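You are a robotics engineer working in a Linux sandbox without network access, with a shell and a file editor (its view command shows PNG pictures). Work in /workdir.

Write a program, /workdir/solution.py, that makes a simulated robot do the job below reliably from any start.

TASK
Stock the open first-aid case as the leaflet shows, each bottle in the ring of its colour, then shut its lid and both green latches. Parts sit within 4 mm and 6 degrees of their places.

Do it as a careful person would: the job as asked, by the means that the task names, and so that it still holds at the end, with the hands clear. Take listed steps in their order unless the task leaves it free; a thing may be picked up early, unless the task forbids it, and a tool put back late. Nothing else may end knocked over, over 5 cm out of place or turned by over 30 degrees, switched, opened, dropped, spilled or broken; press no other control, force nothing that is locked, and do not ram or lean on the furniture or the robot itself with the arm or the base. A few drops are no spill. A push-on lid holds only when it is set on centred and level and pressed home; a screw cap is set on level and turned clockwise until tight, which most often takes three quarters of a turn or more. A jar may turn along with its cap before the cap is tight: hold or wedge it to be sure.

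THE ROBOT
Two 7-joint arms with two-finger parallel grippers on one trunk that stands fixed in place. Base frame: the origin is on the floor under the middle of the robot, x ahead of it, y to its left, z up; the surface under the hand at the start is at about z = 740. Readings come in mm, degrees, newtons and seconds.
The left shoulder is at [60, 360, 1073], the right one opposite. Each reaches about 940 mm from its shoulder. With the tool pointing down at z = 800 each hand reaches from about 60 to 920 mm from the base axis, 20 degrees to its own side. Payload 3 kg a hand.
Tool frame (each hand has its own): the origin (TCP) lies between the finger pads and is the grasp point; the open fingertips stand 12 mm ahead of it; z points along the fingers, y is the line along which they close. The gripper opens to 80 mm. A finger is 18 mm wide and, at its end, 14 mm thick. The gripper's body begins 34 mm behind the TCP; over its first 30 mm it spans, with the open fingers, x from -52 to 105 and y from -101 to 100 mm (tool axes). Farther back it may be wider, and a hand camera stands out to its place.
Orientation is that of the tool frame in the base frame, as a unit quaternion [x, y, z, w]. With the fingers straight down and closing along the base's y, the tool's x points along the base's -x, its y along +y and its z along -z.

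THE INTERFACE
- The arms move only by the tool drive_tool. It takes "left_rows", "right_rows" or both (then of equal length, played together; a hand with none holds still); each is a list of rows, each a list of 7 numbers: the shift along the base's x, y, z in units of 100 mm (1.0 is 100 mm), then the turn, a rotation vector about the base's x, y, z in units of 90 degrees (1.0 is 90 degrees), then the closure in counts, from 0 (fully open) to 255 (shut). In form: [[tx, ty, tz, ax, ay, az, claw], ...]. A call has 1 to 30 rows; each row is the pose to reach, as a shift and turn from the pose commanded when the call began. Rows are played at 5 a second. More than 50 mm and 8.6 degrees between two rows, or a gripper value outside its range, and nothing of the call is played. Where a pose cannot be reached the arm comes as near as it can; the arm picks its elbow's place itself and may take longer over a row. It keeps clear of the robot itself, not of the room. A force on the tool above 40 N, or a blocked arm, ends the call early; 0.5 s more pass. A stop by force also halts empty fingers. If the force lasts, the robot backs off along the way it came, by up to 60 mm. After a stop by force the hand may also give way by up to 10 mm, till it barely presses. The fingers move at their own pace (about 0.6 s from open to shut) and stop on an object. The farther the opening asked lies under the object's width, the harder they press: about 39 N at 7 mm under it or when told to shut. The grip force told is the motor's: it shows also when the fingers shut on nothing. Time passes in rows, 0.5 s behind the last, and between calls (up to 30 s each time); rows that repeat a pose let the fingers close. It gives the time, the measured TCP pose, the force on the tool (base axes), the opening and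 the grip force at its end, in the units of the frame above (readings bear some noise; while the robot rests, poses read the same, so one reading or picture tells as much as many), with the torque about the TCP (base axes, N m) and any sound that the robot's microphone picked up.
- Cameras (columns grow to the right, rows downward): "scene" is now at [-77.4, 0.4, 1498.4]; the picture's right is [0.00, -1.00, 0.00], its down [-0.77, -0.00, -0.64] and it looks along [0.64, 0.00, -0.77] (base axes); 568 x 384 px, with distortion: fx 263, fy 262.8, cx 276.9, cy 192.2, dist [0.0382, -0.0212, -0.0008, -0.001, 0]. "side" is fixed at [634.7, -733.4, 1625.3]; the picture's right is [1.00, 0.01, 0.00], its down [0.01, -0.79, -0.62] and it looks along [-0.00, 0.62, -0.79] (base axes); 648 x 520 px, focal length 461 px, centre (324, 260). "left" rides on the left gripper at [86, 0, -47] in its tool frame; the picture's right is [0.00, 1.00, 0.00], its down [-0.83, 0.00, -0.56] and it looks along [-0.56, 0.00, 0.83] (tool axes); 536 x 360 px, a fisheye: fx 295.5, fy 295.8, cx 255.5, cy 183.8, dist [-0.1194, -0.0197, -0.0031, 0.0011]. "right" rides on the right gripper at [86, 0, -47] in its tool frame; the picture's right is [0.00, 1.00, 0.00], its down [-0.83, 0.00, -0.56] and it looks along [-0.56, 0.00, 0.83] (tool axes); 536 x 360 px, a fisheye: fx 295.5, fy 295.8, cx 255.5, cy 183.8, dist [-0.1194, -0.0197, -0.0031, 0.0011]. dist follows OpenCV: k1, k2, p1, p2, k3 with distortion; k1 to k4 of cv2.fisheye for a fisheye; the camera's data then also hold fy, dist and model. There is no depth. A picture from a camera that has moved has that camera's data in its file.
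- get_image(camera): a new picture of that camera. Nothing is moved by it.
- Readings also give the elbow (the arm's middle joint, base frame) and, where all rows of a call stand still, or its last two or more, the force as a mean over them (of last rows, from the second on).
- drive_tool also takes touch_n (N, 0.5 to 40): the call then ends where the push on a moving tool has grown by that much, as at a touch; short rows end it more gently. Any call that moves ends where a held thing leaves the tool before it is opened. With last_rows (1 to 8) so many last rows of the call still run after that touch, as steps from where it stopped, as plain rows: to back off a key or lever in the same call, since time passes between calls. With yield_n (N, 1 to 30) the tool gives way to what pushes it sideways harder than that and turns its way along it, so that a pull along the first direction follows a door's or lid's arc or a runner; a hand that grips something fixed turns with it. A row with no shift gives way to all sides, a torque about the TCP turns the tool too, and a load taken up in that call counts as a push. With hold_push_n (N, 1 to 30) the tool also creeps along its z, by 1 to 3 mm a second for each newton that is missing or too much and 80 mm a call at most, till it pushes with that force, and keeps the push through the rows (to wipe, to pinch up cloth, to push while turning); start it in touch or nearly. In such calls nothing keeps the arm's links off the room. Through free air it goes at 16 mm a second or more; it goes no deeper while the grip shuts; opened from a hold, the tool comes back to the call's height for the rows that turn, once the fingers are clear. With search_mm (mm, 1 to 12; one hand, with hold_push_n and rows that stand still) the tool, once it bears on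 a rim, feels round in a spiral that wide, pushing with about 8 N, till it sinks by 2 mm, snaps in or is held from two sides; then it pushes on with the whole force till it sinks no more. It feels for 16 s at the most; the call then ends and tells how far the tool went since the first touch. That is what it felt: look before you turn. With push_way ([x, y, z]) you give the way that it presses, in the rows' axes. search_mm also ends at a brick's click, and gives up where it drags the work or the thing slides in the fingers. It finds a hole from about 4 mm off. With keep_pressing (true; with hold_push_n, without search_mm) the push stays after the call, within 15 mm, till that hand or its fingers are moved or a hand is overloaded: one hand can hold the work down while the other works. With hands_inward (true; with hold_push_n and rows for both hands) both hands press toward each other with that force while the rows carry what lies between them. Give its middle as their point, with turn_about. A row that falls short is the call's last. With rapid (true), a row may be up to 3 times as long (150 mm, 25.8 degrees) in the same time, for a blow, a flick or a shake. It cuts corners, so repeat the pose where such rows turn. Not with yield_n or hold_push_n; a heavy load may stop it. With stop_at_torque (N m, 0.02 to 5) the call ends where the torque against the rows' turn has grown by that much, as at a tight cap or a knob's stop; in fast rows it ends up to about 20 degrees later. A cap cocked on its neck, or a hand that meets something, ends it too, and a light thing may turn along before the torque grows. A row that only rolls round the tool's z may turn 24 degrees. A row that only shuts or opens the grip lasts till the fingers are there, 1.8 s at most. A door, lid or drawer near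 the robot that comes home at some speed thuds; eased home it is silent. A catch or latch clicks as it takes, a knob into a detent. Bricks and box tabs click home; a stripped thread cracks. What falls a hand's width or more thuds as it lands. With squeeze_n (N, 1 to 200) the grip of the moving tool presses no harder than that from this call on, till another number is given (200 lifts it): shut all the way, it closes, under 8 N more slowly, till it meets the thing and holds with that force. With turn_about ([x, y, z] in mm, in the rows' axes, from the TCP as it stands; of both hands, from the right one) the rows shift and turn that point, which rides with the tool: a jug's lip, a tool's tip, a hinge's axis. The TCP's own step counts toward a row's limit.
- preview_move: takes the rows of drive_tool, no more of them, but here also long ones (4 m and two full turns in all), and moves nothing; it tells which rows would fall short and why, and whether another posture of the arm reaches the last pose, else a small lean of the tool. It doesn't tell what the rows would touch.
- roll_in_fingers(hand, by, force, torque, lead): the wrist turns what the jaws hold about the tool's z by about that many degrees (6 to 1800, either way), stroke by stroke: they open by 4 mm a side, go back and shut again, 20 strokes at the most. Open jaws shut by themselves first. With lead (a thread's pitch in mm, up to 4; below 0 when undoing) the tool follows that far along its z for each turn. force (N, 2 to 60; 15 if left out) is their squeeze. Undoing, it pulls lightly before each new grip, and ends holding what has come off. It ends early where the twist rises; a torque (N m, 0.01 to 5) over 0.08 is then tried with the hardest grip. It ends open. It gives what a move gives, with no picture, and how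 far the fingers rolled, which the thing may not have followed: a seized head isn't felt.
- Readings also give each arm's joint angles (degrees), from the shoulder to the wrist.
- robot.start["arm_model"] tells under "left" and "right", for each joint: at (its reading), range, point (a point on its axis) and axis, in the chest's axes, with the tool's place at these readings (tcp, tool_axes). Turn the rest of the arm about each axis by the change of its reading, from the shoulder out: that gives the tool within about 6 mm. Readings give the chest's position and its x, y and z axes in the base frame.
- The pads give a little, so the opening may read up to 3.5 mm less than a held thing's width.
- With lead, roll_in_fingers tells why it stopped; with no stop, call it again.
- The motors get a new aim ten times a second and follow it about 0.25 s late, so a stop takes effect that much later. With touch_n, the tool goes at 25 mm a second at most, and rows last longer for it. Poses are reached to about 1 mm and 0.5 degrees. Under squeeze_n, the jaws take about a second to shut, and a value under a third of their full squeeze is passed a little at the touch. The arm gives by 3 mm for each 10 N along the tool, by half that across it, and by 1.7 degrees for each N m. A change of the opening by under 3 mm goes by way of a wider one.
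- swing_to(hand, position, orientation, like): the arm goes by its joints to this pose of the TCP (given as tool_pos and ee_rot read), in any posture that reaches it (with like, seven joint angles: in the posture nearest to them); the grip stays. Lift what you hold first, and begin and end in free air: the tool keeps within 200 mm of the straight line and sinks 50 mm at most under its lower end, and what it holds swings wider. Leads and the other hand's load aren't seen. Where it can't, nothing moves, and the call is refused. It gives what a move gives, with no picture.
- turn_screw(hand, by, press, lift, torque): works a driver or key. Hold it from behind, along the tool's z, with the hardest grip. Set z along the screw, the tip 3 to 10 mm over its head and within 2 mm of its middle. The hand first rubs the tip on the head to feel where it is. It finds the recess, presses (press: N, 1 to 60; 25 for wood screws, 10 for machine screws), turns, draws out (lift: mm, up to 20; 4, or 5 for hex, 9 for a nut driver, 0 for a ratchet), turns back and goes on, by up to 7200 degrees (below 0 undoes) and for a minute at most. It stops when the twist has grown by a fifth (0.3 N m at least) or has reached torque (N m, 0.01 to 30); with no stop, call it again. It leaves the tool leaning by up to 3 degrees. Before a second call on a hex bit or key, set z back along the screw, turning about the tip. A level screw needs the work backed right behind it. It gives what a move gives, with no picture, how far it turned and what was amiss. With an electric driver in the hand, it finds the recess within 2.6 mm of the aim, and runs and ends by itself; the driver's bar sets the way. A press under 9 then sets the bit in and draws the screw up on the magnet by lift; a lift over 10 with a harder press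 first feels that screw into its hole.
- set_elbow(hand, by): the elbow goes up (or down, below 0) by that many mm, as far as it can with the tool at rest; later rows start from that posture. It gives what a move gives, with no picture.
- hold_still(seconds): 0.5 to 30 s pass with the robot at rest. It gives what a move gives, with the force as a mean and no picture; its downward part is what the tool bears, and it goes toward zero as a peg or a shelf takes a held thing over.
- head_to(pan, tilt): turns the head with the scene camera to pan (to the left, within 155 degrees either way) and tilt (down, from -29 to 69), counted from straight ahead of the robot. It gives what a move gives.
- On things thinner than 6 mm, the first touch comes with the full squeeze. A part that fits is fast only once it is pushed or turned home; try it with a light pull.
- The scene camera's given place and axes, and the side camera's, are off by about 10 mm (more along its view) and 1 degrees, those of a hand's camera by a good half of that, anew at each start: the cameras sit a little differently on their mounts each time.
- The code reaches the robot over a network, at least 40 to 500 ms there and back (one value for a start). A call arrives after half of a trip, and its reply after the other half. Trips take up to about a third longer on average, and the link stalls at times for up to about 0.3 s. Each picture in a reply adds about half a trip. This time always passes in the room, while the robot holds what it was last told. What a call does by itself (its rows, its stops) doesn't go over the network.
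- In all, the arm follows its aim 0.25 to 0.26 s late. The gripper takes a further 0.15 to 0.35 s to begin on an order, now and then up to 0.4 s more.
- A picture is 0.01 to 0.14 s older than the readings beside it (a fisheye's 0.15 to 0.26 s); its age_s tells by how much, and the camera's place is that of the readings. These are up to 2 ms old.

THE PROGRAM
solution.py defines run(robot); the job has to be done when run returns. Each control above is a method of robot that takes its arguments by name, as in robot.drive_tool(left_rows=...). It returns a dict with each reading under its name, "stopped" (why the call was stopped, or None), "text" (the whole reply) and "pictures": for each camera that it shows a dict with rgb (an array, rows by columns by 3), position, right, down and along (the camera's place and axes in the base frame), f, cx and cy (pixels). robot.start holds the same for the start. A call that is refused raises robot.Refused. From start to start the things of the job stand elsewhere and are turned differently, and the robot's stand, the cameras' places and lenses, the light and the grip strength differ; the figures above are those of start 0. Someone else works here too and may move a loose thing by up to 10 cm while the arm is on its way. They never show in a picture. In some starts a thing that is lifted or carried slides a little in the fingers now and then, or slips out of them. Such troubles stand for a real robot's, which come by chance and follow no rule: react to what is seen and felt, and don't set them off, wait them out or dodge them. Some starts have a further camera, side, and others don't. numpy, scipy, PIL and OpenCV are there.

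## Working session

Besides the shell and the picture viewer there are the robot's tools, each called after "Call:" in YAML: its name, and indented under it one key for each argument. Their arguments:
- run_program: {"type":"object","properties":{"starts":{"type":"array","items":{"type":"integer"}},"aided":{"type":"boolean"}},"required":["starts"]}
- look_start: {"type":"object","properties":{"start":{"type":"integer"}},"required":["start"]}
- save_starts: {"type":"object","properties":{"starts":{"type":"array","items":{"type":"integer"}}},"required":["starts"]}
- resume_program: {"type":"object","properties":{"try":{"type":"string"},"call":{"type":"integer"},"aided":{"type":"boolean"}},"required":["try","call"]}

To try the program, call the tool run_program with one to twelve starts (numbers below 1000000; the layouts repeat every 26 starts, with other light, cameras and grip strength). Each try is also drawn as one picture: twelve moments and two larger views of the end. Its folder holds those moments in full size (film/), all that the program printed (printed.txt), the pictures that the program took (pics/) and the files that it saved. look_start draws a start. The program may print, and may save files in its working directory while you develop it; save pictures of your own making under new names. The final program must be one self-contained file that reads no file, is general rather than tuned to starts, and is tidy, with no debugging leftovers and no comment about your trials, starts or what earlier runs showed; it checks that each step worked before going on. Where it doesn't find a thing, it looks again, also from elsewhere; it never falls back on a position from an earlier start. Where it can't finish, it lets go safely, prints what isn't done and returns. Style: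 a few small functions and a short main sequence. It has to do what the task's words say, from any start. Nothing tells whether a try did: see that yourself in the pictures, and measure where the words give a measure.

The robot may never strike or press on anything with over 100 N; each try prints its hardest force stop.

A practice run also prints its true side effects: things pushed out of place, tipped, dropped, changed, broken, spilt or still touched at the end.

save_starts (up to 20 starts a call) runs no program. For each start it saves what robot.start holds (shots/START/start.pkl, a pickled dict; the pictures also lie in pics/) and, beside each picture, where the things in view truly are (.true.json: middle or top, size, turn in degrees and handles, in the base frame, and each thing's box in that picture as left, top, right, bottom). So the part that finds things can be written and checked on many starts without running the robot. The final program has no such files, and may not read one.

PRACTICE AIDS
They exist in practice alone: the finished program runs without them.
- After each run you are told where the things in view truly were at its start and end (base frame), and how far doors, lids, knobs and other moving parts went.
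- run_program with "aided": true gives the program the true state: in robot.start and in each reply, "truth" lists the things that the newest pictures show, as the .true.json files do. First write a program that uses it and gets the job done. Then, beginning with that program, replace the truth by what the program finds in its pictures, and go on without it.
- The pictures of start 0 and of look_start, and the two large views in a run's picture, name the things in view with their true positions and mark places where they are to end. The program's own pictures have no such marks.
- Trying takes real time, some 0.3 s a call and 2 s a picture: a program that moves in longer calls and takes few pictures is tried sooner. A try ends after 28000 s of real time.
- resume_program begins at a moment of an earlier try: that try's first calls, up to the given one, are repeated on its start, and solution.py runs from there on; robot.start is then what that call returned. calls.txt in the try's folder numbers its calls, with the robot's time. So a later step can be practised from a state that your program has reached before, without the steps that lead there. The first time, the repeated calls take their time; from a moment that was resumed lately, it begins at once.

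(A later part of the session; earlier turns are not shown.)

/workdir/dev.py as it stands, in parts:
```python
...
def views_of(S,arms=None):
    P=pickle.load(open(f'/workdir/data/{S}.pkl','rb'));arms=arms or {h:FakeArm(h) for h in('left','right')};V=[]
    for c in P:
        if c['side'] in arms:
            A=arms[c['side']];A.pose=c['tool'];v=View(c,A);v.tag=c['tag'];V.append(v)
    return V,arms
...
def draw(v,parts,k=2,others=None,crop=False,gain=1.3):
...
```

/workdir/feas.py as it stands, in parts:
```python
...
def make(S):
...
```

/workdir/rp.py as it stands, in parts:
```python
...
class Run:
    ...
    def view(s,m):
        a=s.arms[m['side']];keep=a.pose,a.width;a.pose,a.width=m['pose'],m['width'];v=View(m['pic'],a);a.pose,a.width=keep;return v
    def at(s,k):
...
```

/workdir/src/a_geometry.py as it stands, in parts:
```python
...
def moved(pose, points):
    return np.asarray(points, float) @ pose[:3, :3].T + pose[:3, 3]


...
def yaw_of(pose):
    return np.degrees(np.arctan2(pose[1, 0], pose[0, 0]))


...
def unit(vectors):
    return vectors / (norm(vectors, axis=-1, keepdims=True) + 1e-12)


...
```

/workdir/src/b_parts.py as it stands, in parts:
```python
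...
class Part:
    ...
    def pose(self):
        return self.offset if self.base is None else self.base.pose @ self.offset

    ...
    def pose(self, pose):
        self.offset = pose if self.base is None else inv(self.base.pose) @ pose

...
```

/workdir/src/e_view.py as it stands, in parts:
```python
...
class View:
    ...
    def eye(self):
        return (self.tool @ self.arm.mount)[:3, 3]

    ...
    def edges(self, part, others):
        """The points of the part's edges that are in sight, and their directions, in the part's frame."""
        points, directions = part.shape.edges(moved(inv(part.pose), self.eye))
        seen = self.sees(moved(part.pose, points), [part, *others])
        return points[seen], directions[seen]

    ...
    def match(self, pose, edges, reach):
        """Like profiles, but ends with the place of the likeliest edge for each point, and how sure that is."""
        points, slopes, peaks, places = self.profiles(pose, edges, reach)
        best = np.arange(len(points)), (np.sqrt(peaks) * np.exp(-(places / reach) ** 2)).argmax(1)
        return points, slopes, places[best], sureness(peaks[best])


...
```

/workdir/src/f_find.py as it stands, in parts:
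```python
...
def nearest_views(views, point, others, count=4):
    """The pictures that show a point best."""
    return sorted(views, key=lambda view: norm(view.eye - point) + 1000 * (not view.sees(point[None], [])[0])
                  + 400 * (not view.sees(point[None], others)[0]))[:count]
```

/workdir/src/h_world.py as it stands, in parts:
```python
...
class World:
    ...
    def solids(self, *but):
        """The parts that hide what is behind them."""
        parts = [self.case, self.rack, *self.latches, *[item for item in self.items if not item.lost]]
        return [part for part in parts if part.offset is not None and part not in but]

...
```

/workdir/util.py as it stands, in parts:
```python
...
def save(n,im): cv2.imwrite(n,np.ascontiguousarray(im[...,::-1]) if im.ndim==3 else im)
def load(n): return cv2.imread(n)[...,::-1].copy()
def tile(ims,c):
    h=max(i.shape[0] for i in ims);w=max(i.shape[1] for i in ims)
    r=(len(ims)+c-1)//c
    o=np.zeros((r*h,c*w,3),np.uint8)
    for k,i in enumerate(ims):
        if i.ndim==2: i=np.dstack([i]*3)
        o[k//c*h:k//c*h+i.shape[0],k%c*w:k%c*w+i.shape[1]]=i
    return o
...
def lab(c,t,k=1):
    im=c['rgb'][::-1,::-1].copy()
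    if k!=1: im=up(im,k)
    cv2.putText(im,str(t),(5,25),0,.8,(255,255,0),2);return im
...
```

View /workdir/v/a.png

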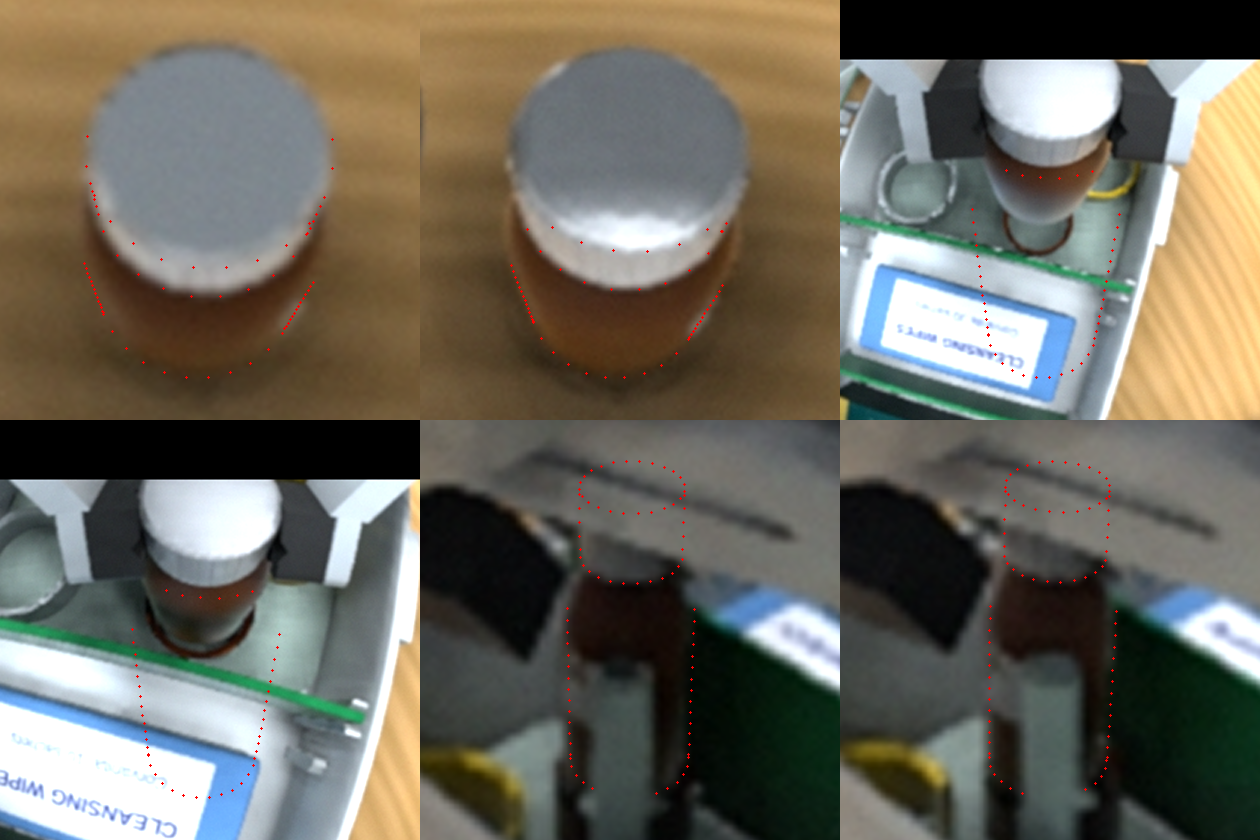

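```bash
cd /workdir && cat > t.py <<'E'
from feas import *
res={}
for S in range(0,26):
    try: w=make(S);V,_=views_of(S,{a.side:a for a in w.arms})
    except Exception as e: print(S,e);continue
    for it in w.steps[2]:
        if it.lost: continue
        r=it.shape.pieces[0][4];H=it.shape.size[2]+0.8
        for v in V:
            if norm(v.eye-it.middle)>520: continue
            e=v.edges(it,w.solids(it)+[w.lid]);eye=moved(inv(it.pose),v.eye);d=unit(eye[:2])
            dip=np.degrees(np.arctan2(eye[2],norm(eye[:2])))
            pts,sl,ms,ws=v.match(it.pose,e,3);P=e[0];c=(P[:,:2]@d)/norm(P[:,:2],axis=1);out=unit(np.c_[P[:,:2],0*c])@it.pose[:3,:3].T
            vert=abs(e[1][:,2])>.9
            for nm,m in (('foot',(P[:,2]<1)&(c>.7)),('capnear',(P[:,2]>H-1)&(c>.7)),('capfar',(P[:,2]>H-1)&(c<-.7)),('caplow',(abs(P[:,2]-H+20)<1)&(c>.7)&~vert),('flank',vert&(P[:,2]<H-30)),('capflank',vert&(P[:,2]>H-20))):
                m=m&(ws>.6)
                if m.sum()>2: res.setdefault((it.name[:3],nm,int(dip//12)*12),[]).append(np.median(ms[m]/(sl[m]*out[m]).sum(1)))
for n in ('iod','sal','lot','spi'):
  for nm in ('foot','capnear','capfar','caplow','flank','capflank'):
    print(n,nm,' '.join(f'{k[2]}:{np.median(v):+.1f}({len(v)})' for k,v in sorted(res.items()) if k[:2]==(n,nm) and len(v)>3))
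E
python t.py
```

```text
iod foot 48:-1.8(38) 60:-1.6(26) 72:-0.9(18)
iod capnear 48:+1.3(35) 60:+0.6(24) 72:+0.2(17)
iod capfar 48:-0.9(32) 60:-0.7(21) 72:-0.6(17)
iod caplow 48:-0.2(37) 60:-0.1(25) 72:+0.1(17)
iod flank 48:-1.0(40) 60:-1.1(25) 72:-1.3(18)
iod capflank 48:-0.5(37) 60:-0.7(24) 72:-0.1(17)
sal foot 48:-1.4(56) 60:-1.4(52) 72:-0.8(25)
sal capnear 48:+1.7(50) 60:+0.6(47) 72:+0.2(24)
sal capfar 48:-1.1(53) 60:-0.8(46) 72:-0.6(24)
sal caplow 48:-0.6(52) 60:-0.5(50) 72:-0.2(24)
sal flank 48:-1.0(58) 60:-0.8(54) 72:-0.7(25)
sal capflank 48:-0.3(53) 60:-0.5(49) 72:-0.2(24)
lot foot 48:-0.8(38) 60:-0.9(37) 72:-1.0(20)
lot capnear 48:+1.2(28) 60:+0.6(34) 72:+0.4(20)
lot capfar 48:-1.0(28) 60:-0.9(34) 72:-0.7(19)
lot caplow 48:-0.7(30) 60:-0.6(34) 72:-0.3(20)
lot flank 48:-0.6(38) 60:-0.1(36) 72:-0.1(20)
lot capflank 48:-0.6(30) 60:-0.5(34) 72:-0.4(20)
spi foot 48:-0.6(43) 60:-0.8(32) 72:-0.7(19) 84:-0.2(5)
spi capnear 48:+1.4(38) 60:+0.5(30) 72:+0.1(20) 84:-0.4(5)
spi capfar 48:-0.7(36) 60:-0.7(28) 72:-0.7(20) 84:-0.9(5)
spi caplow 48:-1.1(39) 60:-1.0(30) 72:-0.8(20) 84:-1.4(5)
spi flank 48:+0.1(46) 60:+0.1(38) 72:+0.2(21) 84:+0.1(5)
spi capflank 48:-0.5(40) 60:-0.6(31) 72:-1.0(20) 84:-1.2(5)
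```

```bash
cd /workdir && cat > t.py <<'E'
from rp import *
R=Run('015_start1');ims=[]
for k in (24,26,34):
    w,p,V=R.at(k);t=w.steps[3][0];print(k,t.pose[:3,3],yaw_of(t.pose))
    for v in V[:2]: ims.append(draw(v,[t],1,w.solids(t)))
w,p,V=R.at(0);t=w.steps[3][0]
for v in nearest_views([R.view(m) for m in R.d['views'][:16]],t.middle,[])[:2]: ims.append(draw(v,[t],1,w.solids(t)))
save('v/a.png',tile(ims,3))
E
python t.py
```

```text
24 [568.51 206.16 740.  ] -91.79669286701332
26 [568.51 206.16 740.  ] -91.79669286701332
34 [487.02 228.43 740.  ] -91.4167636882328
```

View /workdir/v/a.png

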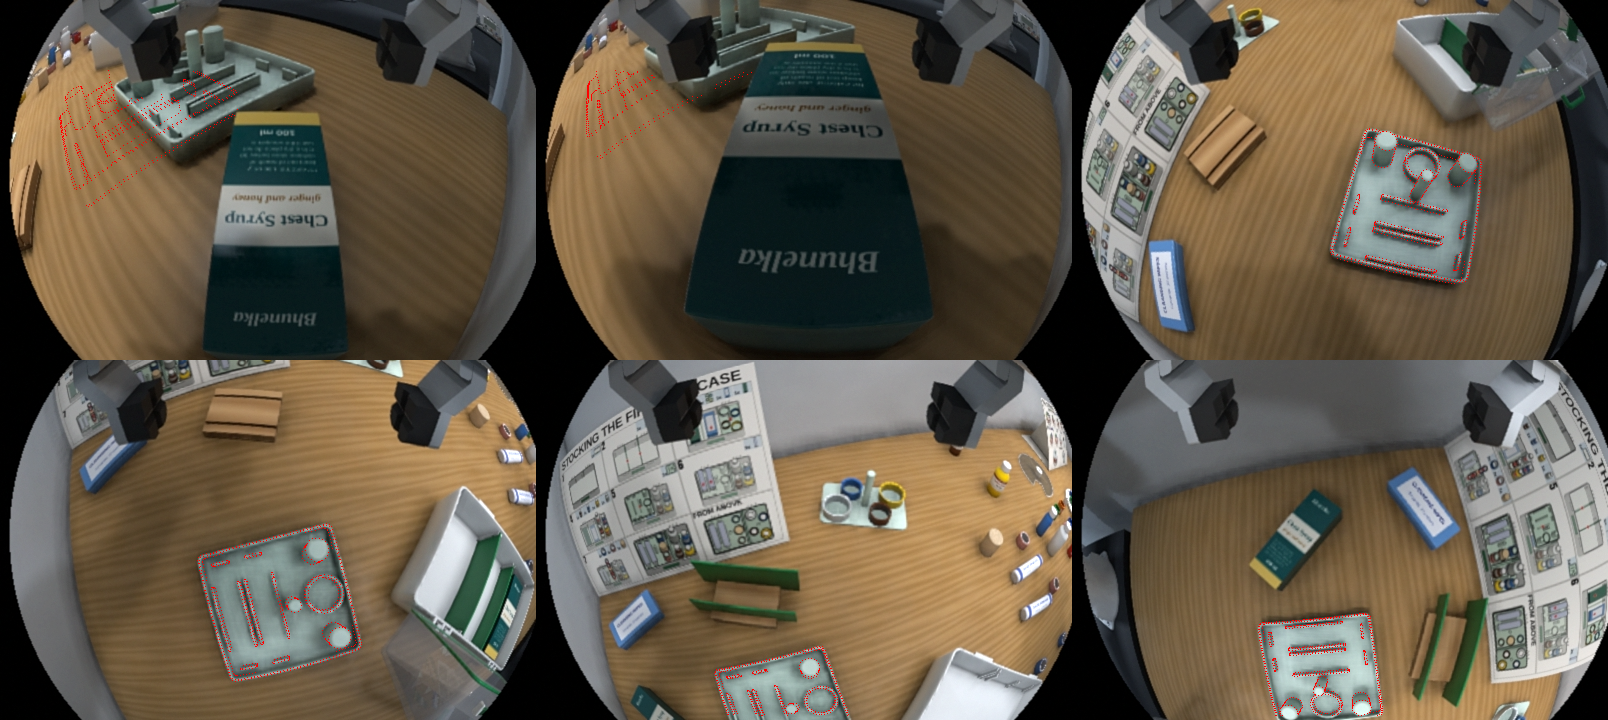

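```bash
cd /workdir && cat runs/013_start3/printed.txt | cut -c1-150 | head -40; cat > t.py <<'E'
from dev import *
P=pickle.load(open('runs/013_start3/pics.pkl','rb'))
save('v/a.png',tile([lab(c,c['tag'])[20:340,70:470] for c in P],4))
E
python t.py
```

```text
over None [-79.8 151.6 265. ] [-0.4  0.1 -0.3] 62.2 []
grip None [-80.  151.6 265.1] [-0.9  0.2 -0.2] 45.0 []
80 None [-80.   69.1 275.8] [ 0.4 -0.3  3.8] 45.0 []
56 None [-80.2  -8.9 248.7] [ 0.5 -1.7  3.9] 44.8 []
32 None [-79.5 -68.6 193.8] [-0.1  0.8  0.3] 44.8 []
8 None [ -80.2 -103.6  119.8] [-0.8 -0.5 -0.4] 44.8 []
0 None [ -81.3 -109.5  107.6] [ 8.7  1.2 28.4] 44.7 ['heard: thud']
a None [ -79.4 -120.7   68.3] [-0.1 -0.  -0.1] 0.0 []
-100 None [ -80.1 -112.7   65.1] [-0.9  0.5 -0.9] 0.0 ['heard: click']
-98 None [ -79.5 -111.1   64.8] [-0.3 -0.4  0.1] 0.0 []
-96 None [ -79.9 -109.7   65.2] [-0.3  0.1 -0.6] 0.0 []
-94 None [ -80.7 -106.7   65.4] [-1.1 -0.3  0.2] 0.0 []
-92 None [ -79.4 -105.3   64.9] [-0.1 -1.2  0.6] 0.0 []
-90 None [ -80.5 -103.5   65.1] [-0.2 -1.1  1. ] 0.0 []
-88 None [ -79.5 -101.3   64.8] [-0.4  0.2 -0.1] 0.0 []
a None [  80.1 -119.7   69.7] [ 1.   0.1 -0.4] 0.0 []
-100 None [  80.1 -113.6   64.1] [-0.   0.1 -0.4] 0.0 ['heard: click']
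-98 None [  79.4 -110.7   65.5] [ 0.2 -0.3  0.1] 0.0 []
-96 None [  80.  -109.9   65.7] [-0.3  0.1 -0.2] 0.0 []
-94 None [  80.4 -106.7   64.1] [0.3 0.1 0.3] 0.0 []
-92 None [  79.3 -104.7   65.4] [ 1.5  0.4 -0.5] 0.0 []
-90 None [  80.1 -103.8   65.5] [ 1.1 -0.4 -0.2] 0.0 []
-88 None [  80.3 -101.    64.8] [-0.7 -1.   0.1] 0.0 []
```

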